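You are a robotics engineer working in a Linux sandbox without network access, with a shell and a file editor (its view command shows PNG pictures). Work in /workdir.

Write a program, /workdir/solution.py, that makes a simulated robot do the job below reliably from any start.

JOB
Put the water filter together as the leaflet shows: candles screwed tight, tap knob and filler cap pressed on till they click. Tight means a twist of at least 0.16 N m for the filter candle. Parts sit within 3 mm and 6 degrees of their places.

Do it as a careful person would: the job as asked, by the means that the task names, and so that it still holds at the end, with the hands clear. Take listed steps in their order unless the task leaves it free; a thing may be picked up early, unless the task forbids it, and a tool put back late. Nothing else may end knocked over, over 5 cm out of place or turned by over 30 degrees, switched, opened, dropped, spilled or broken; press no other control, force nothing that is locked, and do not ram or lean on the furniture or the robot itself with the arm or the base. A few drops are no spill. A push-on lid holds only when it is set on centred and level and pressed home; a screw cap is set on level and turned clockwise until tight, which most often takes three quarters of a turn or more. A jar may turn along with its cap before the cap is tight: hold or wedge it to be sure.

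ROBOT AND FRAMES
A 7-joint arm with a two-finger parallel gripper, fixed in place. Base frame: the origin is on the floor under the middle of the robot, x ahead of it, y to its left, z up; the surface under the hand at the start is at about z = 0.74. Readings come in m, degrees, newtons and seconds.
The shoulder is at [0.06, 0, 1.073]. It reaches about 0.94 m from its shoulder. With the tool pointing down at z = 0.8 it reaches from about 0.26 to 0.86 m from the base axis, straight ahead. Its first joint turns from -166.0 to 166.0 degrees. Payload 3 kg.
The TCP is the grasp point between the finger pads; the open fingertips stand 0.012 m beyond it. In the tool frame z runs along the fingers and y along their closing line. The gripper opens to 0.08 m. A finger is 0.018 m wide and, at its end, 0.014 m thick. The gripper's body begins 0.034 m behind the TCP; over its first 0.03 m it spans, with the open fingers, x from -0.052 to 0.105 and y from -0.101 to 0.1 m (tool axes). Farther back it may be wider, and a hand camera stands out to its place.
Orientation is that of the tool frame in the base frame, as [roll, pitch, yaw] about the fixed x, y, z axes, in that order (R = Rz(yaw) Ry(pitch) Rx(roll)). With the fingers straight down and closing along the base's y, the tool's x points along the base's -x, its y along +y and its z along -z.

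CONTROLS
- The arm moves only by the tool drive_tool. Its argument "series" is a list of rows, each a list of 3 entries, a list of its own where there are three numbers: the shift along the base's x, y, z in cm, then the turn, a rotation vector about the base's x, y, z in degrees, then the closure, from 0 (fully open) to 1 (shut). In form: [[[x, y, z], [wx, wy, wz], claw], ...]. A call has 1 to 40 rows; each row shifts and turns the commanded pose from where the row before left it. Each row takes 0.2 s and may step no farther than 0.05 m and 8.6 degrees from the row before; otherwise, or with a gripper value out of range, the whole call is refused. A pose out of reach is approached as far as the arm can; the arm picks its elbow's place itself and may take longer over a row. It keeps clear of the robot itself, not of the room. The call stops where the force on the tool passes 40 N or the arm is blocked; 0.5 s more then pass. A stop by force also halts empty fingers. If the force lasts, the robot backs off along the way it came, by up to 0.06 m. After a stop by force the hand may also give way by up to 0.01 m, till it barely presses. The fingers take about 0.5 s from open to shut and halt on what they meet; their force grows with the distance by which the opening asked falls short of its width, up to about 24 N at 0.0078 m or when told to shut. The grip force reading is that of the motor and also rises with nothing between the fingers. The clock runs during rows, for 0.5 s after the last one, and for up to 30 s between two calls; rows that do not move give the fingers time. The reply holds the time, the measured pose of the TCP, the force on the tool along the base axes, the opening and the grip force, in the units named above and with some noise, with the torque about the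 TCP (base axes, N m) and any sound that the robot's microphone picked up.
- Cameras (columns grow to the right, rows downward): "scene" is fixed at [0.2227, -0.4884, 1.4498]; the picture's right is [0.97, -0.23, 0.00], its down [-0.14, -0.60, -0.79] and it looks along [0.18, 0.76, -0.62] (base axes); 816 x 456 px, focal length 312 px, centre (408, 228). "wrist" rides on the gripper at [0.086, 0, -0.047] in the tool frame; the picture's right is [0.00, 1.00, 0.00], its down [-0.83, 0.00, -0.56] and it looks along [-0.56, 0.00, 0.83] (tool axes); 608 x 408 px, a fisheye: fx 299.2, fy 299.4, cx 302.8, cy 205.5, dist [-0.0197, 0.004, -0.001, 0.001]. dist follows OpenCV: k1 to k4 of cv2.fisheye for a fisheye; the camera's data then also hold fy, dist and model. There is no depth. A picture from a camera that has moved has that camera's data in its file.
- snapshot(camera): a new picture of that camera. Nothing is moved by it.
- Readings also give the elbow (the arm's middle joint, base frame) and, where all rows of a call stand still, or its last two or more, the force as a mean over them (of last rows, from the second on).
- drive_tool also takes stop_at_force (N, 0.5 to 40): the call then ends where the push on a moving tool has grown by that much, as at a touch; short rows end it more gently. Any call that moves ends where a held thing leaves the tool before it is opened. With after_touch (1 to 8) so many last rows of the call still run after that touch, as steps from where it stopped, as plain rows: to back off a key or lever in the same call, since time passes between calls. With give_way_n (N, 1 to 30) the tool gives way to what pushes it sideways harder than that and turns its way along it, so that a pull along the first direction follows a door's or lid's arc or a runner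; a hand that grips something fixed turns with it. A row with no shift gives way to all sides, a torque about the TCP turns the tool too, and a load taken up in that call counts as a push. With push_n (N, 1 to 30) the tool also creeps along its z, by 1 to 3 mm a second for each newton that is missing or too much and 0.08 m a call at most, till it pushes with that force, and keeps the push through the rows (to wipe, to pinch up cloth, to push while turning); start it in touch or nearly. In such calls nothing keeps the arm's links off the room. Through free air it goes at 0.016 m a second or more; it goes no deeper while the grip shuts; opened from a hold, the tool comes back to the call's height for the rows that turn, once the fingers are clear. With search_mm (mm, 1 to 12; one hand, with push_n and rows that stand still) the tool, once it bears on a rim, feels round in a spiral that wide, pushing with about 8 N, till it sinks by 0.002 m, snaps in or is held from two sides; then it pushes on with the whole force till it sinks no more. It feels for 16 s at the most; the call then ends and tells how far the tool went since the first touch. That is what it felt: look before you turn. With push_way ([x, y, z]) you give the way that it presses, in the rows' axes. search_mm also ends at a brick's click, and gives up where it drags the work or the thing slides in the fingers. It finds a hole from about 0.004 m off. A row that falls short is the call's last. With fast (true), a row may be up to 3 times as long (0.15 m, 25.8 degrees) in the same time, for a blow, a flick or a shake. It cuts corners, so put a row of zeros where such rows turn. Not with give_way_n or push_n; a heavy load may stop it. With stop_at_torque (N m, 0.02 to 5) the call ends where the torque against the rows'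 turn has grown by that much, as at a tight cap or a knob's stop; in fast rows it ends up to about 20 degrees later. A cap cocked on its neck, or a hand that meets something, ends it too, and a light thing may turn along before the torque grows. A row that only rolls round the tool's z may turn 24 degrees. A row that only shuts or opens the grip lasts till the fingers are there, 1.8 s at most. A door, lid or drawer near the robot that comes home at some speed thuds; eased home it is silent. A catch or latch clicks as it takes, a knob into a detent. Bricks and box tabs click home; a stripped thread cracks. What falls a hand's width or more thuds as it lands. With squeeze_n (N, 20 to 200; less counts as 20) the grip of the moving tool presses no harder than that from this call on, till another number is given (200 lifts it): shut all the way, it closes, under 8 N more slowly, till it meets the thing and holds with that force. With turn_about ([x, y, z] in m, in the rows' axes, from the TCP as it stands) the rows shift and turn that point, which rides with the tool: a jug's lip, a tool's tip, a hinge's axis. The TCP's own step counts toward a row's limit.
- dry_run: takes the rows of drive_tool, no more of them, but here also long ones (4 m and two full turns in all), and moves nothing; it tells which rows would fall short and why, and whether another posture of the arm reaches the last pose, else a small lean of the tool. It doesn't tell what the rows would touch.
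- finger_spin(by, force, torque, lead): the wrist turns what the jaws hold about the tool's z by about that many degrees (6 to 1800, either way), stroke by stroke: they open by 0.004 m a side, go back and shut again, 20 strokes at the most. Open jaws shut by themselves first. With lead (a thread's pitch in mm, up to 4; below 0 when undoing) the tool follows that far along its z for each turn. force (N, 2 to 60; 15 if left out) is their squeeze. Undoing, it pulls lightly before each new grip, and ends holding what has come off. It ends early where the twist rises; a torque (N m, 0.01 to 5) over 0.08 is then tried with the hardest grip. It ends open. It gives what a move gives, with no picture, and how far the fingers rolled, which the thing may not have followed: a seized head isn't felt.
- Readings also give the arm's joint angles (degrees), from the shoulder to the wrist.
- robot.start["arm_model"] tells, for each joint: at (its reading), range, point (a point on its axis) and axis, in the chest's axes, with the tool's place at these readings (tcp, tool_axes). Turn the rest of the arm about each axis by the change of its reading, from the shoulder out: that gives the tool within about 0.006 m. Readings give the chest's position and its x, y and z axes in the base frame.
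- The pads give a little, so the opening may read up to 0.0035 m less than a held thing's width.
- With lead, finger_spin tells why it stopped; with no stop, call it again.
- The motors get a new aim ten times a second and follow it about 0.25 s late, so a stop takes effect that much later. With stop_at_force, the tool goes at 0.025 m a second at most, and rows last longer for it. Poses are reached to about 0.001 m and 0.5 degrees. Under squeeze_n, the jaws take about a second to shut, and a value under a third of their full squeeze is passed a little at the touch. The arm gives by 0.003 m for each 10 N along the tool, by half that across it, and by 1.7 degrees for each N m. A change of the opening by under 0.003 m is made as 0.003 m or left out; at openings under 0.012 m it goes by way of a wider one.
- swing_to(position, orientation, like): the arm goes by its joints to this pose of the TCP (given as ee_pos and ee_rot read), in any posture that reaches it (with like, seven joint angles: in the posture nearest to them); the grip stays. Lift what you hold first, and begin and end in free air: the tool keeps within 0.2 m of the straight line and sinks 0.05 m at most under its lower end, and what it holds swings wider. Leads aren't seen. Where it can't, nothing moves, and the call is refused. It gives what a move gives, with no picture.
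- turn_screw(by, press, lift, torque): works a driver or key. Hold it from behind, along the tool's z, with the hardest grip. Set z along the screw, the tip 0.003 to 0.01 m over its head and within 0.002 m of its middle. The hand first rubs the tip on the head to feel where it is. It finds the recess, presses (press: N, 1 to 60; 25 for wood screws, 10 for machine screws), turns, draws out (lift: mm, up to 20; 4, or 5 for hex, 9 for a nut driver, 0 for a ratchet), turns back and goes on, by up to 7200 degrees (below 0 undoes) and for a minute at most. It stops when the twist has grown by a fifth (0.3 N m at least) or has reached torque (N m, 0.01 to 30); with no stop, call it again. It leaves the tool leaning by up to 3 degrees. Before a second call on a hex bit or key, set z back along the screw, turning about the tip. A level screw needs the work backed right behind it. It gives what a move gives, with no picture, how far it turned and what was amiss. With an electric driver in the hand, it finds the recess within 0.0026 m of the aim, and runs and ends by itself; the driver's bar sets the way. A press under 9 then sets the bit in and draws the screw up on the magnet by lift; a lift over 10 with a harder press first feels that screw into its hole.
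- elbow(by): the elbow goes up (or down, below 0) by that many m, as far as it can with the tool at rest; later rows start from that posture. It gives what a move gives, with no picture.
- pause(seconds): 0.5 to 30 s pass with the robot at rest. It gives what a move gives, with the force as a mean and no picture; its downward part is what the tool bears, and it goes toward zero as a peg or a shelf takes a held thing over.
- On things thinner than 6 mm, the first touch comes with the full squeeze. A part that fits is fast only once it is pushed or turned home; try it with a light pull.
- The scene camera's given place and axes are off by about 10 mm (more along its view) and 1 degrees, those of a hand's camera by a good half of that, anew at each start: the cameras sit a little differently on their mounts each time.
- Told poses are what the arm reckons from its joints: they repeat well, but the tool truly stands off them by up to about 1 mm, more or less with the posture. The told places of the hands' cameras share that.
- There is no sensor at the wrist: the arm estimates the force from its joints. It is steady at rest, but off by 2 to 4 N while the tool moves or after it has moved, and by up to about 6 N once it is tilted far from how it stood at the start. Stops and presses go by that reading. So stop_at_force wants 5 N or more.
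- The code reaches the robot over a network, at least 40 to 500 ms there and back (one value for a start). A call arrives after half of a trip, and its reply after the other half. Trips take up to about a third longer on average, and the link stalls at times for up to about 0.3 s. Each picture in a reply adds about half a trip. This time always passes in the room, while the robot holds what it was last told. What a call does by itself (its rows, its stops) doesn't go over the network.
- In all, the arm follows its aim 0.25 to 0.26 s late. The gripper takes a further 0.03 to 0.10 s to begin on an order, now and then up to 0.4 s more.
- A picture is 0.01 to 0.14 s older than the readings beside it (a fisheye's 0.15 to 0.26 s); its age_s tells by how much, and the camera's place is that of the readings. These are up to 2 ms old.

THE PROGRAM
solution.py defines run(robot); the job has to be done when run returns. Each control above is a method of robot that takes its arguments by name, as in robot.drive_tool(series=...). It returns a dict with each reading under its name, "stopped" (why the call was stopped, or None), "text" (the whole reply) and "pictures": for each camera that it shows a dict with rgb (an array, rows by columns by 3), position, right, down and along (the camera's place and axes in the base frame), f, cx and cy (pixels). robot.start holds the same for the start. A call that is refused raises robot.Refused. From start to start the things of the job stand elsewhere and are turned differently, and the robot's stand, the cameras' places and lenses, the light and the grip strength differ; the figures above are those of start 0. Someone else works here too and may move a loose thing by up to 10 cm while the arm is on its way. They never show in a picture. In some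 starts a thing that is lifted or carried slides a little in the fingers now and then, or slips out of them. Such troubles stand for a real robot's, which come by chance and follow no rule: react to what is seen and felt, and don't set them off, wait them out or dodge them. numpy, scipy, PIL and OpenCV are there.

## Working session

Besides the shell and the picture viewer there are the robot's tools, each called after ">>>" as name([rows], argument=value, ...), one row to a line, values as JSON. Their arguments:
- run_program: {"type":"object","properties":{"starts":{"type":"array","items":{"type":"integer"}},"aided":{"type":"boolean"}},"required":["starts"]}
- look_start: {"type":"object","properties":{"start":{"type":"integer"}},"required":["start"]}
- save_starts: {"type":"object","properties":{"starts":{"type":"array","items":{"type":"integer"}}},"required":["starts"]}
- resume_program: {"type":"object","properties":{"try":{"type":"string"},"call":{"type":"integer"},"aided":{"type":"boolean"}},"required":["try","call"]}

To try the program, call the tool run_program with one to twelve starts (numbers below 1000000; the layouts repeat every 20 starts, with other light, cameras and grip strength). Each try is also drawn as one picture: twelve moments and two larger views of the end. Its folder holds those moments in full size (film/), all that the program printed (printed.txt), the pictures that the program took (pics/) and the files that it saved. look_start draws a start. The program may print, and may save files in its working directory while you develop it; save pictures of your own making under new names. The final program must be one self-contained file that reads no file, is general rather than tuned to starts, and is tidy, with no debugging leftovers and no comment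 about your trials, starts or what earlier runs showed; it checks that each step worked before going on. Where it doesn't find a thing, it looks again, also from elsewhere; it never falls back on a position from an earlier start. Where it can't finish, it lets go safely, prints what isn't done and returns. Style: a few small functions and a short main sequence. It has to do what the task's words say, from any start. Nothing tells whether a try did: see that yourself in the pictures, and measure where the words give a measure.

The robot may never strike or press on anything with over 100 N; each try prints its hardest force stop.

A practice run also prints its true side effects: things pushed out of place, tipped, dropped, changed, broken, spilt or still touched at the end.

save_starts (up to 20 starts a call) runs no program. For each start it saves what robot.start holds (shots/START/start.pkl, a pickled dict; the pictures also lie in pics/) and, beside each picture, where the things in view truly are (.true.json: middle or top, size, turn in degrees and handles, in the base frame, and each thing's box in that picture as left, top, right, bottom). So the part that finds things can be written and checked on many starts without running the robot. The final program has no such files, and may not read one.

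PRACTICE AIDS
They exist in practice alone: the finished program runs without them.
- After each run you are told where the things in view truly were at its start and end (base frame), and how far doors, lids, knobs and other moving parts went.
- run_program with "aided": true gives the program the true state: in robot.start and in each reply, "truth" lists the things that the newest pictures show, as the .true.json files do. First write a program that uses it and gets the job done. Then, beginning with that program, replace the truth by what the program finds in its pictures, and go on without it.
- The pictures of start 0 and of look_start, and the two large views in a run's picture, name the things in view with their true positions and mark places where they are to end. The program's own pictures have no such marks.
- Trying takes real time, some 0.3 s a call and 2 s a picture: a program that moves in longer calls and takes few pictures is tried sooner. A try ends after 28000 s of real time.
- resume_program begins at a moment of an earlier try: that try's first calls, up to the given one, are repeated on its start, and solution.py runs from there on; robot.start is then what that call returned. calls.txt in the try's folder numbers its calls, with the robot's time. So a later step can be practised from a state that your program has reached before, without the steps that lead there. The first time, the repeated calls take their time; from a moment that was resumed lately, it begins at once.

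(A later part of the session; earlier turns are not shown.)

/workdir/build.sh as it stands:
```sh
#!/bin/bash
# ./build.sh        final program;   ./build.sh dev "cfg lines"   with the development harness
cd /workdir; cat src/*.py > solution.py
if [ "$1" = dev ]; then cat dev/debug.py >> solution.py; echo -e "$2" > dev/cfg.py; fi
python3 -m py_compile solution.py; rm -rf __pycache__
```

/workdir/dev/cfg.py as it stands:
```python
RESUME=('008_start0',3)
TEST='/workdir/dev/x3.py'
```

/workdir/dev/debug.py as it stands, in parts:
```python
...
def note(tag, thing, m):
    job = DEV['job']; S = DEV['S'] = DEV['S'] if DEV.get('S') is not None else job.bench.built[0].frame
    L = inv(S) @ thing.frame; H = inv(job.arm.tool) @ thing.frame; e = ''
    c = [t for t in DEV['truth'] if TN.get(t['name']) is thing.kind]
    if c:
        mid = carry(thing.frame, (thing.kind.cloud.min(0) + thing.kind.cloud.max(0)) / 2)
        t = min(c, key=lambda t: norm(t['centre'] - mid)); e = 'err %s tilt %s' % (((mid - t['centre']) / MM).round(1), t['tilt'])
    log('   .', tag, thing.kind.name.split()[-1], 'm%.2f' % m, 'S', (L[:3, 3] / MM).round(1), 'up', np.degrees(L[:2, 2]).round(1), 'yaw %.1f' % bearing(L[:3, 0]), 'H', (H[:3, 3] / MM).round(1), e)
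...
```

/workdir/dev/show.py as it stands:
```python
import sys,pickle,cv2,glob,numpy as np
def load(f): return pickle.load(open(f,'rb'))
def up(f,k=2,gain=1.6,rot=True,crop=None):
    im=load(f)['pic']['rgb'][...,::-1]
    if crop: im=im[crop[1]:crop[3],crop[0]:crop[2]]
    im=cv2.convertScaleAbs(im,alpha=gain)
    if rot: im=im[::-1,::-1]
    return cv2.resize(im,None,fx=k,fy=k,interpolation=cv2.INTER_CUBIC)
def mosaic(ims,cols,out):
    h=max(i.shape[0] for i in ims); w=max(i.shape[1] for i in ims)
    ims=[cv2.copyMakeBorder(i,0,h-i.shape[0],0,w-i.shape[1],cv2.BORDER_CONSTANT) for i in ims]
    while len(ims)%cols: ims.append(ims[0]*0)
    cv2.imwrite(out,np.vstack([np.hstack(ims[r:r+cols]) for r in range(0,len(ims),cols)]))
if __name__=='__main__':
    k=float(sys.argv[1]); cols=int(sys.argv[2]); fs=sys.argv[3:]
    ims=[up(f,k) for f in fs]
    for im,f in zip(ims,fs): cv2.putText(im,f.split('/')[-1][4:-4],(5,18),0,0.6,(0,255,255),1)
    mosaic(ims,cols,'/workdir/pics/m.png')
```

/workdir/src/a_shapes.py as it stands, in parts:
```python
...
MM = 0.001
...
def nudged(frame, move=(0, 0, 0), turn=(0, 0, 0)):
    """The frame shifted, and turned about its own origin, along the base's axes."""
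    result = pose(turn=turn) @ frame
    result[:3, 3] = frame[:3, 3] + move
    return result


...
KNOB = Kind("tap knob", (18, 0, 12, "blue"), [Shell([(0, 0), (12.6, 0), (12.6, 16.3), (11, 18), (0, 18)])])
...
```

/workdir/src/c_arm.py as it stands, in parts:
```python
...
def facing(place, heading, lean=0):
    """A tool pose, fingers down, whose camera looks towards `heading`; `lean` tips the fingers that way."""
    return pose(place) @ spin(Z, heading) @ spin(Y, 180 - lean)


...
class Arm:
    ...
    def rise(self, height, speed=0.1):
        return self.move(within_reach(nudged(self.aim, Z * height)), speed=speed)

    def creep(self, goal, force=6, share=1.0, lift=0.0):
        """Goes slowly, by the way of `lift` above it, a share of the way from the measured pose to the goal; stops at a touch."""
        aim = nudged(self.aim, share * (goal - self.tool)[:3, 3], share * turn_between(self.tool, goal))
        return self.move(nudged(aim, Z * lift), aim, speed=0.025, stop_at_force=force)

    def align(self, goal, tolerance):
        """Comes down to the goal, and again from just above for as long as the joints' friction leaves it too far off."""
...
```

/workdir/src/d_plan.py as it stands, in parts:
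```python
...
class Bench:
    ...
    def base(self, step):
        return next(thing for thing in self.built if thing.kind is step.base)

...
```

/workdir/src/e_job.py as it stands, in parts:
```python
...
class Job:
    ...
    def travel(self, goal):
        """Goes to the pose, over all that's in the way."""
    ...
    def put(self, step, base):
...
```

```bash
cd /workdir; cat src/c_arm.py src/d_plan.py
```

```text
# ---------------------------------------------------------------- the arm

SHOULDER = np.array([0.06, 0, 1.073])
STRETCH = 0.711
STROKE = 0.08


def facing(place, heading, lean=0):
    """A tool pose, fingers down, whose camera looks towards `heading`; `lean` tips the fingers that way."""
    return pose(place) @ spin(Z, heading) @ spin(Y, 180 - lean)


def wrist_turn(tool):
    """The tool's heading from straight outward, counted the way the last joint gets there."""
    return (bearing(-tool[:3, 0]) - bearing(tool[:3, 3] - SHOULDER) + 135) % 360 - 135


def wrist_frame(tool):
    """The wrist's frame with the elbow up: x runs to the tool's axis, y along the housing that stands out sideways."""
    frame, flange = tool @ spin(X, 180), tool[:3, 3] - 0.207 * tool[:3, 2]
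    return pose(flange - tool[:3, 3]) @ frame @ spin(Z, bearing((flange - SHOULDER) @ frame[:3, :3])) @ shift(-88)


def stretch(tool):
    return norm(wrist_frame(tool)[:3, 3] - SHOULDER)


def reachable(tool):
    return stretch(tool) <= STRETCH and -90 < wrist_turn(tool) < 180


def within_reach(tool):
    while stretch(tool) > STRETCH:
        tool = nudged(tool, 2 * MM * unit((SHOULDER - tool[:3, 3]) * [1, 1, 0]))
    return tool


def leg(start, goal, speed):
    """Poses from start to goal, eased at both ends, a row apart."""
    move = goal[:3, 3] - start[:3, 3]
    swing = (bearing(goal[:3, 3] - SHOULDER) - bearing(start[:3, 3] - SHOULDER) + 180) % 360 - 180
    swing += wrist_turn(goal) - wrist_turn(start)
    tip = turn_between(start, spin(Z, -swing) @ goal)
    count = int(np.ceil(max(norm(move) / (0.2 * speed), (abs(swing) + norm(tip)) / 7.5, 0.01)))
    pace = np.minimum(np.minimum(np.arange(count + 2) + 1, np.arange(count + 2)[::-1] + 1), 2.0) if count > 1 else np.ones(1)
    shares = np.cumsum(pace) / pace.sum()
    return [nudged(nudged(start, move * s, tip * s), turn=Z * swing * s) for s in shares]


class Arm:
    """Keeps the commanded pose and the latest readings, and turns poses into rows."""

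    def __init__(self, robot):
        self.robot, self.reading, self.closure = robot, robot.start, 0.0
        self.aim = self.tool

    @property
    def tool(self):
        frame = pose(self.reading["ee_pos"])
        frame[:3, :3] = Rotation.from_euler("xyz", self.reading["ee_rot"], degrees=True).as_matrix()
        return frame

    @property
    def opening(self):
        return self.reading["opening"]

    def follow(self, poses, **options):
        """Drives through the poses; tells why it was stopped, or None."""
        for first in range(0, len(poses), 40):
            chain = [self.aim, *poses[first:first + 40]]
            series = [[((b - a)[:3, 3] * 100).tolist(), turn_between(a, b).tolist(), self.closure]
                      for a, b in zip(chain, chain[1:])]
            self.reading = self.robot.drive_tool(series=series, **options)
            self.aim = chain[-1]
            if self.reading["stopped"]:
                way = unit((chain[-1] - chain[0])[:3, 3])
                aim = nudged(chain[-1], way * (way @ (self.tool - chain[-1])[:3, 3]))
                self.aim = aim if norm((aim - self.tool)[:3]) < 0.02 and norm((aim - self.tool)[:3, 3]) < 3 * MM else self.tool
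                break
        return self.reading["stopped"]

    def move(self, *goals, speed=0.2, **options):
        poses = [step for a, b in zip([self.aim, *goals], goals) for step in leg(a, b, speed)]
        return self.follow(poses + poses[-1:] * 2, **options)

    def rise(self, height, speed=0.1):
        return self.move(within_reach(nudged(self.aim, Z * height)), speed=speed)

    def creep(self, goal, force=6, share=1.0, lift=0.0):
        """Goes slowly, by the way of `lift` above it, a share of the way from the measured pose to the goal; stops at a touch."""
        aim = nudged(self.aim, share * (goal - self.tool)[:3, 3], share * turn_between(self.tool, goal))
        return self.move(nudged(aim, Z * lift), aim, speed=0.025, stop_at_force=force)

    def align(self, goal, tolerance):
        """Comes down to the goal, and again from just above for as long as the joints' friction leaves it too far off."""
        stopped = self.creep(goal)
        for _ in range(6):
            if stopped or norm((goal - self.tool)[:3, 3] * [1, 1, 0.6]) < tolerance:
                break
            stopped = self.creep(goal, share=0.7, lift=0.008)
        return stopped

    def jaws(self, opening):
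        self.closure = 1 - min(opening / STROKE, 1)
        return self.follow([self.aim] * 3)

    def raise_elbow(self):
        if abs(self.reading["joint angles"][2]) > 27:
            self.reading = self.robot.elbow(by=0.2)


# ---------------------------------------------------------------- the leaflet's steps, and how each part is held

class Grip:
    """A way to hold a part, by where the fingertips go in its frame (mm) and the width between them.
    With `roll` the hand comes in leaning sideways, for reach, and the part tips to follow as the fingers shut."""

    def __init__(self, tip, heading, lean, roll, spare, width, cost):
        self.tool = facing(np.array(tip) * MM, heading, lean) @ shift(z=-12)
        self.entry = nudged(self.tool, turn=X * roll)
        self.width, self.opening = width * MM, min((width + 2 * spare) * MM, STROKE)
        self.lean, self.cost = lean, cost + (abs(lean) + roll) / 10 + 4 / spare


def grips(tips, width, headings=range(0, 360, 10), leans=(0, -8, 8, -16, 16, 24, 32), rolls=[0], spares=(10, 5), cost=0):
    return [Grip(*choice, width, cost) for choice in itertools.product(tips, headings, leans, rolls, spares)]


GRIPS = {
    DISH: grips([(x, y, 8.3) for x in (-38.6, 38.6) for y in (-6, -9)], 2.4, [90], (6, 9, 12), spares=[6], cost=1)
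    + grips([(0, 0, 4)], 56, (0, 180)),
    GRID: grips([(0, y, 14) for y in (-6, -9, -12)], 72, (90, 270), (0, 3, 6, 9, 12), spares=[4]) + grips([(0, 0, 8)], 48, (0, 180)),
    LOWER: grips([(0, -46.6, 72)], 3, (0, 180), (0, -8, 8), spares=[12]),
    UPPER: grips([(0, -46.6, 50)], 3, (0, 180), (0, -8, 8, -16, 16), (0, 6, 12, 18, 24), [14]),
    KNOB: grips([(0, 0, 8)], 25), CARTRIDGE: grips([(0, 0, 61)], 15), WASHER: grips([(0, 0, 5)], 31.2),
    CANDLE: grips([(0, 0, 61)], 24.6), COVER: grips([(0, 0, 35)], 56), SIEVE: grips([(0, 0, 23)], 56), CAP: grips([(0, 0, 16)], 21)}
LEANS = {kind: 32 for kind in GRIPS} | {WASHER: 0, CANDLE: 0, KNOB: 16, CAP: 16}


class Step:
    """A part, the part that takes it and its seat there. It engages `depth` mm above the seat,
    and is pushed home with `push` N or let go `drop` mm above it."""

    def __init__(self, kind, base, seat, depth, push=5, drop=0):
        self.kind, self.base, self.seat, self.push = kind, base, seat, push
        self.depth, self.drop = depth * MM, drop * MM


STEPS = [Step(DISH, STAND, shift(0, -97.2, 7), 6), Step(GRID, DISH, shift(z=3.5), 11), Step(LOWER, STAND, shift(z=84), 8),
         Step(KNOB, LOWER, shift(0, -97, 38), 10, drop=2.5), Step(CARTRIDGE, LOWER, shift(z=3), 10),
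         Step(UPPER, LOWER, shift(z=88), 12),
         *(Step(WASHER, UPPER, shift(x, 0, 3), 25, drop=24.5) for x in STUDS),
         *(Step(CANDLE, UPPER, shift(x, 0, 11), 13) for x in STUDS),
         Step(COVER, UPPER, shift(z=68), 8), Step(SIEVE, COVER, shift(z=24), 20),
         Step(CAP, SIEVE, shift(z=23), 8, push=25)]


# ---------------------------------------------------------------- room for the hand

HAND_ENDS = np.array([(0, -104, -60), (0, 104, -60), (108, 0, -60), (-52, 0, -60)]) * MM
WRIST_BALLS = np.array([(shift(88) @ spin(Z, swing) @ shift(-88, y))[:3, 3] for swing in (-16, 6) for y in (0, 40, 80)])
SIGHT_LINE = np.linspace((86, 0, -47), (36, 0, -8), 12) * MM
BODY = hand_boxes(0)[4:]


class Room:
    """The things near the hand's way, and the outline of the area that's known to hold nothing else."""

    def __init__(self, things, outline, *frames):
        points, places = np.vstack([thing.cloud() for thing in things]), np.array(frames)[:, :3, 3]
        near = (points > places.min(0) - [0.25, 0.25, 0.1]).all(1) & (points < places.max(0) + [0.25, 0.25, 1]).all(1)
        self.points, self.outline = points[near], outline

    def clearance(self, tool, boxes):
        """The gap, up to 30 mm, between the things and the wrist or these boxes of the tool frame."""
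        balls = carry(wrist_frame(tool), WRIST_BALLS)
        gap = cdist(self.points[self.points[:, 2] > balls[:, 2].min() - 0.086], balls).min(initial=0.086) - 0.056
        local = carry(inv(tool), self.points)
        local = local[((local > boxes.min((0, 1)) - gap) & (local < boxes.max((0, 1)) + gap)).all(1)]
        for low, high in boxes:
            gap = beyond(local - (low + high) / 2, (high - low) / 2).min(initial=gap) if gap > 0 else gap
        return gap

    def cost(self, tool, boxes):
        """How awkward this pose of the hand is; infinite where it can't be taken."""
        if not reachable(tool):
            return np.inf
        gap = self.clearance(tool, boxes)
        if gap < 2 * MM:
            return np.inf
        outside = max(-cv2.pointPolygonTest(self.outline, corner[:2].tolist(), True) for corner in carry(tool, HAND_ENDS))
        blind = cdist(self.points, carry(tool, SIGHT_LINE)).min(initial=1) < 5 * MM
        return 12 * MM / gap + 3 * blind + (max(outside, 0) / 0.04) ** 2 + ((wrist_turn(tool) - 45) / 150) ** 2

    def best_release(self, kind, tool, seat):
        """The least awkward pose that brings a part to the seat, if `tool` is the hand's pose on it; and its cost."""
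        tools = [seat @ spin(Z, yaw) @ tool for yaw in ([0] if kind.period else range(0, 360, 10))]
        costs = [self.cost(tool, BODY) for tool in tools]
        return tools[np.argmin(costs)], min(costs)


class Bench:
    """The parts that are built in and those that are still loose."""

    def __init__(self, built, loose):
        self.built, self.loose = built, loose
        points = np.vstack([thing.cloud() for thing in self.things])
        self.area = cv2.convexHull(np.float32(points[:, :2]))
        self.outline = cv2.convexHull(np.float32(np.vstack([points, SHOULDER])[:, :2]))

    @property
    def things(self):
        return self.built + self.loose

    def base(self, step):
        return next(thing for thing in self.built if thing.kind is step.base)

    def room(self, absent, *frames):
        return Room([thing for thing in self.things if thing not in absent], self.outline, *frames)

    def best_grip(self, thing, seat, lean=90, absent=()):
        """The least awkward grip that can be taken where the thing is and let go at the seat, with its cost."""
        here, there = self.room([thing, *absent], thing.frame), self.room([thing, *absent], seat)
        best, least, releases = None, 20, {}
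        for grip in sorted((grip for grip in GRIPS[thing.kind] if abs(grip.lean) <= lean), key=lambda grip: grip.cost):
            key = grip if thing.kind.period else grip.lean
            if key not in releases and grip.cost < least:
                releases[key] = there.best_release(thing.kind, grip.tool, seat)[1]
            if grip.cost + releases.get(key, np.inf) < least:
                cost = grip.cost + releases[key] + here.cost(thing.frame @ grip.entry, hand_boxes(grip.opening))
                if cost < least:
                    best, least = grip, cost
        return best, least

    def free_spot(self, thing, shun):
        """A frame on the bench, within easy reach and away from the place `shun`, with the most room for the thing."""
        stand, (*half, height) = self.built[0].frame, thing.kind.box[1]
        points = carry(inv(stand), np.vstack([other.cloud()[::5] for other in self.things if other is not thing]))
        berth = 0.4 * np.maximum(points[:, 2], height)

        def openness(spot):
            place, gaps = carry(stand, spot), beyond(points[:, :2] - spot[:2], half)
            margins = [gaps.min() - 0.01, cv2.pointPolygonTest(self.area, place[:2].tolist(), True) - half[1] + 0.01,
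                       norm((place - shun)[:2]) - 0.11, 0.74 - norm((place - SHOULDER)[:2]),
                       beyond(spot[:2] + [0, 0.135], np.add(half, [0.145, 0.08])) if height > 0.045 else 1]
            return (gaps - berth).min() if min(margins) > 0 else min(margins) - 1
        spots = (np.array([x, y, 0]) * MM for x in range(-300, 450, 15) for y in range(-240, 150, 15))
        spot = max(spots, key=openness)
        return stand @ pose(spot) if openness(spot) > -1 else thing.frame

    def shut_in(self, step):
        """The loose parts that would be hard to get at beside the filter, once this step has made it taller."""
        filter_then = [*self.built, Thing(step.kind, self.base(step).frame @ step.seat)]
        for thing in self.loose if step.kind in (LOWER, UPPER) else []:
            room, lean = Room(filter_then, self.outline, thing.frame), LEANS[thing.kind] if step.kind is UPPER else 90
            tools = (thing.frame @ grip.entry for grip in GRIPS[thing.kind] if abs(grip.lean) <= lean)
            if thing.kind is not step.kind and not any(reachable(tool) and room.clearance(tool, BODY) > 8 * MM for tool in tools):
                yield thing

    def clearing_move(self, thing, seat):
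        """Thing, grip and spot for setting the thing aside, or else the neighbour that most bars it from the seat."""
        near = sorted(self.loose, key=lambda other: norm(other.place - thing.place))[1:5]
        for other in [thing, *sorted(near, key=lambda other: self.best_grip(thing, seat, absent=[other])[1])[:2]]:
            spot = self.free_spot(other, thing.place)
            grip, cost = self.best_grip(other, spot)
            if cost < 8 and spot is not other.frame and not other.aside:
                return other, grip, spot

    def next_move(self, step):
        """The thing to take next, the grip, and a spot to set it aside on (None where it goes to its seat)."""
        seat = nudged(self.base(step).frame @ step.seat, Z * step.drop)
        wanted = [(thing, *self.best_grip(thing, seat, LEANS[step.kind])) for thing in self.loose if thing.kind is step.kind]
        thing, grip, cost = min(wanted, key=lambda choice: choice[2])
        cramped = [(other, self.free_spot(other, other.place)) for other in self.shut_in(step) if not other.aside]
        for other, goal in cramped + ([(thing, seat)] if cost > (19 if thing.aside else 9.5) else []):
            move = self.clearing_move(other, goal)
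            if move:
                return move
        if not grip:
            raise Trouble(f"the hand has no room to take the {step.kind.name}")
        return thing, grip, None
```

```bash
cd /workdir; cat src/e_job.py; cat dev/debug.py; cat dev/x3.py; cat lg.sh
```

```text
# ---------------------------------------------------------------- the bench: what stands where

BENCH = 0.74
SURVEY = [((-210, -40, 270), 100, 0), ((-130, -60, 250), 5, -12), ((0, -170, 290), 90, 10),
          ((140, -110, 260), 175, 0), ((230, -130, 250), 90, -12), ((220, -130, 230), 20, 12)]
IN_HAND = np.array([3, 3, 3, 4, 4, 4])
JUST_GRIPPED = np.array([3, 3, 0.03, 0.1, 0.1, 3])


def calibrate(stand, views):
    """Finds the camera's mount from where each picture alone shows the stand."""
    for span, step in (27, 3), (9, 1.5):
        rows, misses = [np.diag([0, 0, 0.1, 0, 0, 0])], [np.zeros(6)]
        for view in views:
            seen = Thing(STAND, stand.frame)
            best_of(seen, [view], [], around(seen.frame, [(axis, span, step) for axis in (X, Y, Z)]))
            fit([seen], [view], [], np.array([20, 20, 20, 0.5, 0.5, 3]), (6, 4, 3))
            weight = match(seen, [view], []) ** 2
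            rows.append(weight * np.c_[np.eye(3), -view.frame[:3, :3]])
            misses.append(weight * (seen.place - stand.place))
        change = np.linalg.lstsq(np.vstack(rows), np.concatenate(misses), rcond=None)[0]
        stand.frame = nudged(stand.frame, change[:3])
        views[0].camera.mount = views[0].camera.mount @ pose(change[3:])
        fit([stand], views, [], ON_BENCH, (6, 4, 3, 2), calibrate=True)


class Job:
    def __init__(self, robot):
        self.robot, self.arm = robot, Arm(robot)
        self.camera = Camera(self.arm.tool, robot.start["pictures"]["wrist"])
        self.bench, self.held, self.hold = None, None, None

    def look(self):
        return View(self.camera, self.robot.snapshot(camera="wrist")["pictures"]["wrist"], self.arm.opening)

    def look_from(self, tool):
        self.arm.move(tool)
        return self.look()

    def find_stand(self):
        start = bearing(self.arm.tool[:3, 3] - SHOULDER)
        for ahead in start, start - 45, start + 45:
            place = SHOULDER + 0.42 * spin(Z, ahead)[:3, 0] + 0.03 * Z
            views = [self.look_from(facing(place, ahead + turn, 10)) for turn in (-45, 0, 45)]
            area = pose([*SHOULDER[:2], BENCH], Z * (ahead - 90)) @ shift(y=550), 1.6, 0.8
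            stand, found = find(STAND, views, area, [], 4 * MM)
            if found > 0.35:
                return stand
        raise Trouble("the stand isn't in sight")

    def survey(self):
        stand = self.find_stand()
        yaw = bearing(stand.frame[:3, 0])
        views = [self.look_from(facing(carry(stand.frame, np.array(place) * MM), yaw + heading, lean))
                 for place, heading, lean in SURVEY]
        calibrate(stand, views)
        things = [stand]
        for kind in PARTS:
            thing, found = find(kind, views, (stand.frame @ shift(20, -20), 1.0, 0.56), things)
            if found < 0.45:
                raise Trouble(f"no {kind.name} is in sight")
            things.append(thing)
        fit(things, views, things, ON_BENCH, (3, 2, 1.5, 1.5), calibrate=True)
        self.bench = Bench(things[:1], things[1:])

    def travel(self, goal):
        """Goes to the pose, over all that's in the way."""
        start, boxes = self.arm.aim, hand_boxes(max(self.arm.opening, STROKE * (1 - self.arm.closure)))
        if self.held:
            load = carry(self.hold, self.held.kind.cloud)
            boxes = np.vstack([boxes, [[load.min(0), load.max(0)]]])
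        room = self.bench.room([self.held], start, goal)
        for height in np.arange(max(start[2, 3], goal[2, 3]), 1.25, 0.015):
            route = [within_reach(nudged(end, Z * (height - end[2, 3]))) for end in (start, goal)]
            if all(room.clearance(tool, boxes) > 0.02 for tool in leg(*route, 0.1)):
                break
        self.arm.move(*route, within_reach(goal))
        self.arm.raise_elbow()

    def pick(self, thing, grip):
        things = self.bench.things
        self.arm.closure = 1 - grip.opening / STROKE
        self.travel(nudged(thing.frame @ grip.entry, Z * 0.075))
        found = settle(thing, [self.look()], things)
        note("hover", thing, found)
        goal = thing.frame @ grip.entry
        self.arm.align(goal, 1 * MM)
        self.arm.jaws(0)
        view = self.look()
        thing.frame = goal @ inv(grip.tool)
        note("before", thing, match(thing, [view], things))
        fit([thing], [view], things, JUST_GRIPPED if np.allclose(grip.entry, grip.tool) else IN_HAND)
        note("gripped", thing, match(thing, [view], things))
        self.held, self.hold = thing, inv(view.tool) @ thing.frame
        fit([thing], [view], things, IN_HAND)
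        note("free", thing, match(thing, [view], things))
        self.arm.rise(0.03)

    def put(self, step, base):
        thing, things = self.held, self.bench.things
        seat = nudged(base.frame @ step.seat, Z * step.drop)
        goal = self.bench.room([thing], seat).best_release(thing.kind, inv(self.hold), seat)[0]
        self.travel(nudged(goal, Z * (step.depth - step.drop + 0.012)))
        view = self.look()
        thing.frame = view.tool @ self.hold
        note("carried", thing, match(thing, [view], things))
        fit([thing], [view], things, IN_HAND)
        note("free", thing, match(thing, [view], things))
        if thing.kind in (LOWER, UPPER, DISH):
            self.hold = inv(view.tool) @ thing.frame
        note("base0", base, match(base, [view], things))
        fit([base], [view], things, ON_BENCH / 20)
        note("base1", base, match(base, [view], things))
        seat = nudged(base.frame @ step.seat, Z * step.drop)
        if not thing.kind.period:
            seat = seat @ spin(Z, bearing(thing.frame[:3, 0]) - bearing(seat[:3, 0]))
        goal = seat @ inv(self.hold)
        self.arm.align(nudged(goal, Z * (step.depth - step.drop + 0.002)), 0.4 * MM)
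        if step.drop:
            self.arm.creep(nudged(goal, -Z * 0.001), 5)
        else:
            self.arm.creep(nudged(goal, -Z * (0.003 + step.push * 0.0004)), step.push)
        thing.frame = self.arm.tool @ self.hold
        note("in %s" % ((thing.place - seat[:3, 3]) / MM).round(1), thing, 0)
        self.look()
        if thing.kind is CANDLE:
            self.screw()
        self.arm.jaws(self.arm.opening + 0.012)
        self.held = None
        self.arm.rise(0.05)
        view = self.look()
        thing.frame = nudged(seat, -Z * step.drop)
        note("seat", thing, match(thing, [view], things))
        fit([thing], [view], things, IN_HAND)
        note("seat free", thing, match(thing, [view], things))
        thing.frame = nudged(seat, -Z * step.drop)
        fit([thing], [view], things, ON_BENCH / 20)
        note("seated", thing, match(thing, [view], things))

    def set_down(self, spot):
        thing = self.held
        goal = self.bench.room([thing], spot).best_release(thing.kind, inv(self.hold), spot)[0]
        self.travel(nudged(goal, Z * 0.03))
        self.arm.creep(nudged(goal, -Z * 0.003), 5)
        self.arm.jaws(self.arm.opening + 0.012)
        thing.frame, thing.aside, self.held = goal @ self.hold, True, None
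        self.arm.rise(0.05)

    def screw(self):
        self.arm.reading = self.robot.finger_spin(by=720, force=24, torque=0.2, lead=3)
        self.arm.aim = self.arm.tool

    def assemble(self, step):
        while True:
            thing, grip, spot = self.bench.next_move(step)
            self.pick(thing, grip)
            if spot is None:
                break
            self.set_down(spot)
        self.put(step, self.bench.base(step))
        self.bench.loose.remove(thing)
        self.bench.built.append(thing)


# ======== development only
import pickle, os, time, re
CFG = {}
exec(open('/workdir/dev/cfg.py').read(), CFG)
KINDS = {k.name: k for k in [STAND, *PARTS]}
TN = {'filter stand': STAND, 'drip dish': DISH, 'drip grid': GRID, 'clear lower tank': LOWER, 'mineral cartridge': CARTRIDGE, 'blue upper tank': UPPER, 'red sealing washer': WASHER, 'filter cover': COVER, 'green filler sieve': SIEVE, 'blue tap knob': KNOB, 'filter candle': CANDLE, 'blue filler cap': CAP}
LOG = []; DEV = dict(n=0, truth=[], job=None, views=[])
def log(*a):
    LOG.append(' '.join(str(x) for x in a)); open('log.txt', 'a').write(LOG[-1] + '\n')
def note(tag, thing, m):
    job = DEV['job']; S = DEV['S'] = DEV['S'] if DEV.get('S') is not None else job.bench.built[0].frame
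    L = inv(S) @ thing.frame; H = inv(job.arm.tool) @ thing.frame; e = ''
    c = [t for t in DEV['truth'] if TN.get(t['name']) is thing.kind]
    if c:
        mid = carry(thing.frame, (thing.kind.cloud.min(0) + thing.kind.cloud.max(0)) / 2)
        t = min(c, key=lambda t: norm(t['centre'] - mid)); e = 'err %s tilt %s' % (((mid - t['centre']) / MM).round(1), t['tilt'])
    log('   .', tag, thing.kind.name.split()[-1], 'm%.2f' % m, 'S', (L[:3, 3] / MM).round(1), 'up', np.degrees(L[:2, 2]).round(1), 'yaw %.1f' % bearing(L[:3, 0]), 'H', (H[:3, 3] / MM).round(1), e)
class Spy:
    def __init__(self, robot): self._r = robot; self.start = robot.start; self.Refused = robot.Refused
    def __getattr__(self, name):
        def call(**k):
            r = getattr(self._r, name)(**k); DEV['n'] += 1
            if r.get('truth'): DEV['truth'] = r['truth']
            if name == 'snapshot':
                job = DEV['job']; p = r['pictures'][k['camera']]; DEV['v'] = DEV.get('v', 0) + 1
                pickle.dump(dict(pic=p, opening=job.arm.opening, truth=r.get('truth'), state=dump(job)), open('v%03d.pkl' % DEV['n'], 'wb'))
                log('#%d' % DEV['n'], 'snapshot'); return r
            o = {a: b for a, b in k.items() if a != 'series'}
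            extra = [l for l in r['text'].split('\n') if not re.match(r'(t|ee_pos|ee_rot|ft_force|wrist_torque|opening|finger_force|joint angles|elbow|chest|joints allow|truth)', l) and l.strip()]
            miss = ''
            if name == 'drive_tool' and 'ee_pos' in r:
                miss = 'rows %d' % len(k['series'])
            log('#%d' % DEV['n'], name, o, miss, *(['t%.0f' % r['t'], 'p', r['ee_pos'], 'F', r['ft_force'], 'T', r['wrist_torque'], 'o%.1f' % (r['opening'] * 1000), 'q', np.round(r['joint angles']).astype(int)] if 'ee_pos' in r else []), re.sub(r'mean force: [^]]*]|; the commanded pose now[^|]*', '', '|'.join(extra)).replace('the force on the tool changed by as much as was asked', 'FORCE')[:600])
            return r
        return call
def dump(job):
    d = {k: v for k, v in vars(job).items() if k not in ('robot', 'arm', 'camera', 'bench', 'held')}
    s = dict(d=d, told=job.camera.told, mount=job.camera.mount, aim=job.arm.aim, closure=job.arm.closure, n=DEV['n'], S=DEV.get('S'))
    if job.bench:
        B = job.bench; pk = lambda L: [(t.kind.name, {k: v for k, v in vars(t).items() if k != 'kind'}) for t in L]
        s.update(built=pk(B.built), loose=pk(B.loose), B={k: v for k, v in vars(B).items() if k not in ('built', 'loose')}, held=B.loose.index(job.held) if job.held in B.loose else None)
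    return s
def unpack(L):
    out = []
    for n, d in L:
        t = Thing(KINDS[n], None); vars(t).update(d if isinstance(d, dict) else dict(frame=d)); out.append(t)
    return out
def restore(robot, s):
    job = Job.__new__(Job); job.robot = robot; job.arm = Arm.__new__(Arm); job.arm.robot = robot; job.arm.reading = robot.start; job.arm.aim = s['aim']; job.arm.closure = s['closure']
    job.camera = Camera.__new__(Camera); job.camera.told = s['told']; job.camera.mount = s['mount']; vars(job).update(s['d'])
    job.bench = Bench(unpack(s['built']), unpack(s['loose'])); vars(job.bench).update(s.get('B', {})); job.held = None if s['held'] is None else job.bench.loose[s['held']]
    DEV['n'] = s['n']; DEV['S'] = s['S']
    return job
def checkpoint(job, k):
    job.arm.follow([job.arm.aim]); pickle.dump(dump(job), open('state%d.pkl' % k, 'wb')); log('=== checkpoint', k, 'call', DEV['n'], 'cpu %.0f' % time.process_time())
def run(robot):
    np.set_printoptions(suppress=True, linewidth=200); robot = Spy(robot)
    if CFG.get('RESUME'):
        job = DEV['job'] = restore(robot, pickle.load(open('/workdir/runs/%s/state%d.pkl' % CFG['RESUME'], 'rb'))); first = CFG['RESUME'][1]
    else:
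        job = DEV['job'] = Job(robot); job.survey(); first = 0
        d = inv(job.camera.told) @ job.camera.mount; log('mount', (d[:3, 3] / MM).round(2), turn_between(np.eye(4), d).round(2), 'z %.4f' % job.bench.built[0].place[2])
    if CFG.get('TEST'):
        return exec(open(CFG['TEST']).read(), globals() | dict(job=job, robot=robot, arm=job.arm))
    for k in range(first, CFG.get('LAST', len(STEPS))):
        checkpoint(job, k)
        job.assemble(STEPS[k])
    checkpoint(job, k + 1)
job.assemble(STEPS[3]); checkpoint(job,4)
T=job.bench.base(STEPS[3]); yaw=bearing(T.frame[:3,0])
arm.closure=0
g=facing(carry(T.frame,np.array([0,-47,56+12])*MM),yaw+180)
job.travel(nudged(g,Z*0.03)); arm.align(nudged(g,Z*0.005),0.5*MM); job.look()
for k in range(8):
    arm.move(nudged(arm.aim,-Z*0.0015),speed=0.01); job.look(); log('tip z',(carry(inv(T.frame),arm.tool[:3,3])/MM-[0,0,12]).round(1),[(t['name'],t['centre'],t['tilt']) for t in DEV['truth'] if 'knob' in t['name'] or 'lower' in t['name']])
    if arm.reading['ft_force'][2]>25: break
arm.rise(0.05,0.03); job.look()
#!/bin/bash
cut -c1-${2:-250} /workdir/runs/$1*/log.txt | sed 's/ T \[[^]]*\]//; s/drive_tool//; s/stop_at_force/saf/; s/ q \[[^]]*\]//'; cat /workdir/runs/$1*/printed.txt
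```

```bash
cd /workdir; ls runs runs/012* dev; cat dev/vv.py; cat dev/lib.py
```

```text
dev:
base.py
calib0.py
cfg.py
collect.py
debug.py
fk.py
geo.py
lib.py
m1.py
m2.py
meas.py
show.py
t13.py
t_cal.py
t_grip.py
t_lay.py
t_plan.py
t_survey.py
vv.py
x1.py
x2.py
x3.py

runs:
002_start1
003_start0
004_start4
005_start5
006_start9
007_start101
007_start102
007_start107
007_start108
007_start111
007_start114
007_start116
007_start119
008_start0
009_start0
010_start0
011_start0
012_start0

runs/012_start0:
calls.txt
film
film.png
log.txt
pics
printed.txt
solution.py
state4.pkl
v082.pkl
v085.pkl
v088.pkl
v091.pkl
v094.pkl
v100.pkl
v102.pkl
v104.pkl
v106.pkl
v108.pkl
v110.pkl
v112.pkl
v114.pkl
v116.pkl
v118.pkl
# vv.py run n1 n2 ... : shows the dev snapshots, with the believed edges if suffixed by 'e'; 'z' zooms on the fingers
from lib import *
KINDS={k.name:k for k in [STAND,*PARTS]}
def load(run,n):
    D=pickle.load(open(glob.glob('/workdir/runs/%s*/v%03d.pkl'%(run,n))[0],'rb')); s=D['state']
    cam=Camera.__new__(Camera); cam.told=s['told']; cam.mount=s['mount']; v=View(cam,D['pic'],D['opening'])
    th=[Thing(KINDS[n],d['frame'] if isinstance(d,dict) else d) for n,d in s.get('built',[])+s.get('loose',[])]
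    if s.get('held') is not None: th[len(s['built'])+s['held']].frame=v.tool@s['d']['hold']
    return v,th,D
if __name__=='__main__':
    ims=[]
    for a in sys.argv[2:]:
        v,th,D=load(sys.argv[1],int(a.rstrip('ez'))); k=2.6 if 'z' in a else 1.3
        im=draw(v,th if 'e' in a else [],k=k)
        if 'z' in a: im=im[:530,395:1185]
        ims.append(im[::-1,::-1].copy())
    mosaic(ims,2,'/workdir/pics/m.png')
import os,sys,pickle,glob,time
for f in ('a_shapes','b_sight','c_arm','d_plan'): exec(open(f'/workdir/src/{f}.py').read())
sys.path.insert(0,'/workdir/dev')
from show import mosaic
def draw(view,things,others=None,k=1.5,crop=None):
    im=(255*(view.lens['rgb'][...,::-1]/np.percentile(view.lens['rgb'],99.5)).clip(0,1)**0.75).astype('u1'); im=cv2.resize(im,None,fx=k,fy=k,interpolation=cv2.INTER_CUBIC); al=[]
    for t in things:
        e=view.edges_of(t,others if others is not None else things)
        if not len(e): continue
        for p in (view.project(carry(t.frame,e[:,0]))+0.5)*k-0.5: cv2.circle(im,(int(p[0]*16),int(p[1]*16)),int(6*k),(0,0,255),-1,cv2.LINE_AA,4); al.append(p)
    if crop and al:
        lo=np.maximum(np.min(al,0)-crop*k,0).astype(int); hi=(np.max(al,0)+crop*k).astype(int); im=im[lo[1]:hi[1],lo[0]:hi[0]]
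    return im[::-1,::-1].copy()
TN={'filter stand':STAND,'drip dish':DISH,'drip grid':GRID,'clear lower tank':LOWER,'mineral cartridge':CARTRIDGE,'blue upper tank':UPPER,'red sealing washer':WASHER,'filter cover':COVER,'green filler sieve':SIEVE,'blue tap knob':KNOB,'filter candle':CANDLE,'blue filler cap':CAP}
def truth_things(tr):
    d={(t['name'],tuple(t['centre'])):t for t in tr}; out=[]
    for t in d.values():
        if t['name'] not in TN: continue
        k=TN[t['name']]; T=pose([*t['centre'][:2],t['foot_top_z'][0]],Z*t['yaw'])@shift(y={STAND:39,LOWER:30}.get(k,0)); out.append(Thing(k,T))
    return out
def err(t,TT):
    c=[q for q in TT if q.kind is t.kind]
    if not c: return np.full(4,np.nan)
    q=min(c,key=lambda q:norm(q.place-t.place)); P=t.kind.period
    return np.r_[(t.place-q.place)/MM,((bearing(t.frame[:3,0])-bearing(q.frame[:3,0])+P/2)%P-P/2) if P else 0]
```

View /workdir/start0/pics/000_scene.png

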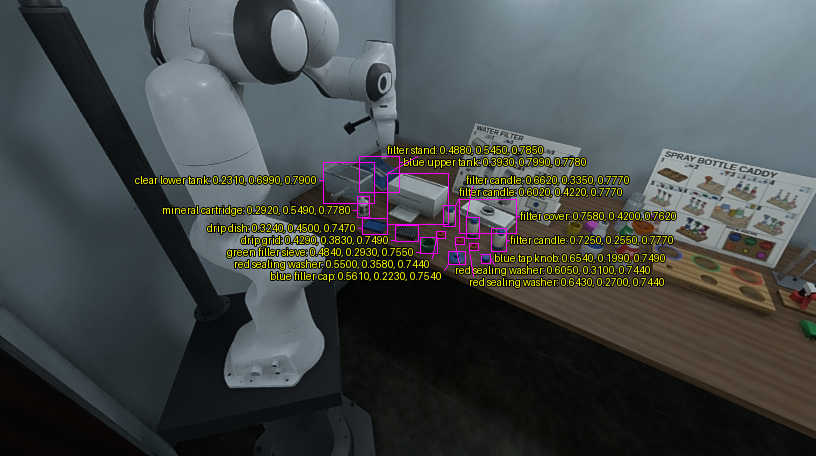

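```bash
cd /workdir; ./lg.sh 012 260
```

```text
#80  {} rows 33 t179 p [0.6531, 0.1967, 0.8342] F [0.2, 1.0, 0.1] o44.9 
#81 elbow {'by': 0.2}  t181 p [0.6532, 0.1964, 0.834] F [-0.2, -0.1, -2.2] o44.9 out of reach, approached as far as the arm can: row 1
#82 snapshot
   . hover knob m0.69 S [ 362.  -164.8   -0. ] up [ 0. -0.] yaw -0.1 H [13.   2.4 93.3] err [ 0.1 -0.4 -0.2] tilt 0
#83  {'saf': 6} rows 20 t187 p [0.6532, 0.1994, 0.7605] F [0.0, 0.5, -0.7] o44.9 
#84  {} rows 3 t188 p [0.6532, 0.1994, 0.7605] F [0.0, 0.5, -0.6] o25.3 
#85 snapshot
   . before knob m0.53 S [ 362.  -164.8   -0. ] up [ 0. -0.] yaw -0.1 H [ 1.7 -0.5 20.6] err [ 0.1 -0.4 -0.2] tilt 0
   . gripped knob m0.56 S [ 361.8 -164.1   -0. ] up [-0. -0.] yaw -0.1 H [ 1.6  0.2 20.7] err [ 0.4  0.3 -0.2] tilt 0
   . free knob m0.66 S [ 361.2 -165.1    0.6] up [-0.9  0. ] yaw -0.1 H [ 2.5 -0.4 19.9] err [-0.9  0.1  0.5] tilt 0
#86  {} rows 6 t191 p [0.6528, 0.1997, 0.7912] F [-0.3, 0.3, -1.8] o25.3 
#87  {} rows 21 t196 p [0.4473, 0.4998, 0.9043] F [-0.5, 0.1, -2.1] o25.3 
#88 snapshot
   . carried knob m0.58 S [  2.8 -97.9 143.9] up [0.2 0.2] yaw 70.0 H [ 2.3 -0.1 20.5] err [-0.4  0.1 -0.3] tilt 0
   . free knob m0.62 S [  3.3 -98.5 144.3] up [0.2 0.4] yaw 70.0 H [ 2.9 -0.6 20. ] err [-0.5 -0.7  0.1] tilt 0
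   . base0 tank m0.44 S [ 0.4 -0.4 83.5] up [-0. -0.] yaw 0.1 H [-85.6 -14.8  92.7] err [-0.3 -0.5 -0.7] tilt 0
   . base1 tank m0.48 S [-0.   0.1 83.5] up [-0. -0.] yaw 0.2 H [-86.1 -14.5  92.8] err [-0.2  0.1 -0.7] tilt 0
#89  {'saf': 6} rows 8 t199 p [0.4463, 0.5015, 0.894] F [-0.2, -0.1, -0.6] o25.3 
#90  {'saf': 5} rows 8 t202 p [0.4462, 0.5021, 0.8836] F [-1.1, 0.5, -1.5] o25.3 
   . in [ 0.2  0.6 -1. ] knob m0.00 S [  0.1 -96.3 123. ] up [-0.2 -0.1] yaw 70.0 H [ 1.7  0.2 20.8] err [-0.3  1.1 -0.2] tilt 0
#91 snapshot
#92  {} rows 3 t204 p [0.446, 0.5016, 0.8835] F [0.2, 0.6, -1.1] o37.2 
#93  {} rows 7 t207 p [0.4459, 0.5018, 0.9341] F [-0.2, -0.9, -2.0] o37.2 
#94 snapshot
   . seat knob m0.41 S [  0.4 -96.9 121.5] up [-0. -0.] yaw 70.0 H [ 8.6 -0.3 72.3] err [-0.5  0.5 -1.7] tilt 0
   . seat free knob m0.70 S [  0.6 -97.3 123.5] up [ 0.  -0.5] yaw 70.0 H [ 8.8 -0.3 70.3] err [-0.7 -0.   0.3] tilt 0
   . seated knob m0.50 S [  0.6 -96.2 121.5] up [-0. -0.] yaw 70.0 H [ 7.9 -0.6 72.4] err [ 0.2  0.9 -1.7] tilt 0
#95  {} rows 1 t208 p [0.4459, 0.5018, 0.9339] F [-0.1, -0.8, -2.0] o37.2 
=== checkpoint 4 call 95 cpu 2
#96  {} rows 21 t213 p [0.4835, 0.5371, 0.9216] F [-0.1, 0.1, -1.1] o79.8 
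#97  {'saf': 6} rows 11 t216 p [0.4824, 0.5374, 0.8962] F [-0.3, -0.1, -0.6] o79.8 
#98  {'saf': 6} rows 10 t219 p [0.481, 0.5379, 0.8965] F [-0.7, -0.6, -0.4] o79.8 
#99  {'saf': 6} rows 10 t222 p [0.4821, 0.5382, 0.8959] F [-0.4, -0.1, -0.3] o79.8 
#100 snapshot
#101  {} rows 3 t224 p [0.4817, 0.5383, 0.8948] F [-0.2, 0.0, -0.6] o79.8 
#102 snapshot
tip z [ -0.3 -46.8  59.5] [('clear lower tank', [0.494, 0.55, 0.874], 0), ('blue tap knob', [0.447, 0.502, 0.872], 0)]
#103  {} rows 3 t227 p [0.4819, 0.5383, 0.8933] F [-0.3, 0.3, -0.6] o79.8 
#104 snapshot
tip z [ -0.2 -46.6  58. ] [('clear lower tank', [0.494, 0.55, 0.874], 0), ('blue tap knob', [0.447, 0.502, 0.872], 0)]
#105  {} rows 3 t229 p [0.4818, 0.5384, 0.8931] F [-0.4, -0.2, 1.8] o79.9 
#106 snapshot
tip z [ -0.3 -46.6  57.8] [('clear lower tank', [0.494, 0.55, 0.874], 1), ('blue tap knob', [0.447, 0.502, 0.872], 0)]
#107  {} rows 3 t231 p [0.4819, 0.5385, 0.8925] F [-1.5, -0.6, 2.7] o79.9 
#108 snapshot
tip z [ -0.3 -46.5  57.2] [('clear lower tank', [0.494, 0.55, 0.874], 1), ('blue tap knob', [0.447, 0.502, 0.871], 0)]
#109  {} rows 3 t233 p [0.4818, 0.5383, 0.8922] F [-0.6, -1.2, 4.5] o79.9 
#110 snapshot
tip z [ -0.2 -46.7  56.9] [('clear lower tank', [0.494, 0.549, 0.874], 1), ('blue tap knob', [0.447, 0.502, 0.871], 0)]
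#111  {} rows 3 t235 p [0.4819, 0.5386, 0.892] F [-0.9, -2.1, 7.9] o79.9 
#112 snapshot
tip z [ -0.4 -46.4  56.7] [('clear lower tank', [0.494, 0.55, 0.874], 1), ('blue tap knob', [0.447, 0.502, 0.871], 0)]
#113  {} rows 3 t237 p [0.4817, 0.5387, 0.8914] F [-1.6, -3.0, 8.9] o79.9 |heard: snap
#114 snapshot
tip z [ -0.6 -46.5  56.1] [('clear lower tank', [0.494, 0.55, 0.874], 1), ('blue tap knob', [0.447, 0.503, 0.87], 0)]
#115  {} rows 3 t239 p [0.4815, 0.5386, 0.8914] F [-1.7, -2.1, 11.0] o79.9 
#116 snapshot
tip z [ -0.6 -46.7  56.1] [('clear lower tank', [0.494, 0.55, 0.874], 1), ('blue tap knob', [0.447, 0.503, 0.87], 0)]
#117  {} rows 13 t244 p [0.4823, 0.538, 0.9343] F [0.2, 0.0, -1.5] o79.8 
#118 snapshot
```

```bash
cd /workdir; python3 - <<'E'
s=open('src/e_job.py').read()
s=s.replace('''    def assemble(self, step):''','''    def press_knob(self, tank):
        """One open finger presses the knob home while the hand's body keeps the light tank from tipping."""
        tool = tank.frame @ facing(np.array([0, -47, 68]) * MM, 180)
        self.arm.closure = 0
        self.travel(nudged(tool, Z * 0.02))
        self.arm.align(nudged(tool, Z * 0.005), 0.7 * MM)
        self.arm.creep(nudged(tool, -Z * 0.01), 16)
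        note("pressed %s" % sorted(self.arm.reading), tank, 0)
        self.arm.rise(0.04, 0.03)

    def assemble(self, step):''')
s=s.replace('''        self.put(step, self.bench.base(step))
''','''        self.put(step, self.bench.base(step))
        if step.kind is KNOB:
            self.press_knob(self.bench.base(step))
''')
open('src/e_job.py','w').write(s)
E
./build.sh dev "RESUME=('008_start0',3)\nLAST=7"
```

```text
(no output)
```

>>> resume_program(try="008_start0", call=79, aided=true)

```text
start 0: the program ran to its end; ended at 361 s after 80 calls; force stops 0; side effects: none; picture: runs/013_start0/film.png
truly, at the start (base frame, m): drip dish middle [0.324, 0.45, 0.747], turned -34.0 degrees; drip grid middle [0.429, 0.383, 0.749], turned -34.0 degrees; clear lower tank middle [0.231, 0.699, 0.79], turned -44.0 degrees; mineral cartridge middle [0.292, 0.549, 0.778], turned -42.0 degrees; blue upper tank middle [0.393, 0.799, 0.778], turned -66.0 degrees; red sealing washer middle [0.55, 0.358, 0.744], turned -12.0 degrees; red sealing washer middle [0.605, 0.31, 0.744], turned -53.0 degrees; red sealing washer middle [0.643, 0.27, 0.744], turned -40.0 degrees; filter cover middle [0.758, 0.42, 0.762], turned -54.0 degrees; green filler sieve middle [0.484, 0.293, 0.755], turned -56.0 degrees; blue tap knob middle [0.654, 0.199, 0.749], turned -48.0 degrees; filter candle middle [0.602, 0.422, 0.777], turned -52.0 degrees; filter candle middle [0.662, 0.335, 0.777], turned -54.0 degrees; filter candle middle [0.725, 0.255, 0.777], turned -61.0 degrees; blue filler cap middle [0.561, 0.223, 0.754], turned -45.0 degrees; filter stand middle [0.488, 0.545, 0.785], turned -45.0 degrees
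truly, at the end (base frame, m): drip dish middle [0.446, 0.503, 0.754], turned -45.0 degrees; drip grid middle [0.446, 0.502, 0.76], turned -45.0 degrees; clear lower tank middle [0.494, 0.55, 0.874], turned -45.0 degrees; mineral cartridge middle [0.516, 0.571, 0.866], turned -91.0 degrees; blue upper tank middle [0.515, 0.572, 0.95], turned -45.0 degrees; red sealing washer middle [0.473, 0.612, 0.93], turned 44.0 degrees; red sealing washer middle [0.605, 0.31, 0.744], turned -53.0 degrees; red sealing washer middle [0.643, 0.27, 0.744], turned -40.0 degrees; filter cover middle [0.758, 0.42, 0.762], turned -54.0 degrees; green filler sieve middle [0.484, 0.293, 0.755], turned -56.0 degrees; blue tap knob middle [0.447, 0.503, 0.871], turned 12.0 degrees; filter candle middle [0.293, 0.646, 0.777], turned -42.0 degrees; filter candle middle [0.662, 0.335, 0.777], turned -54.0 degrees; filter candle middle [0.725, 0.255, 0.777], turned -61.0 degrees; blue filler cap middle [0.561, 0.223, 0.754], turned -45.0 degrees; filter stand middle [0.488, 0.545, 0.785], turned -45.0 degrees
```

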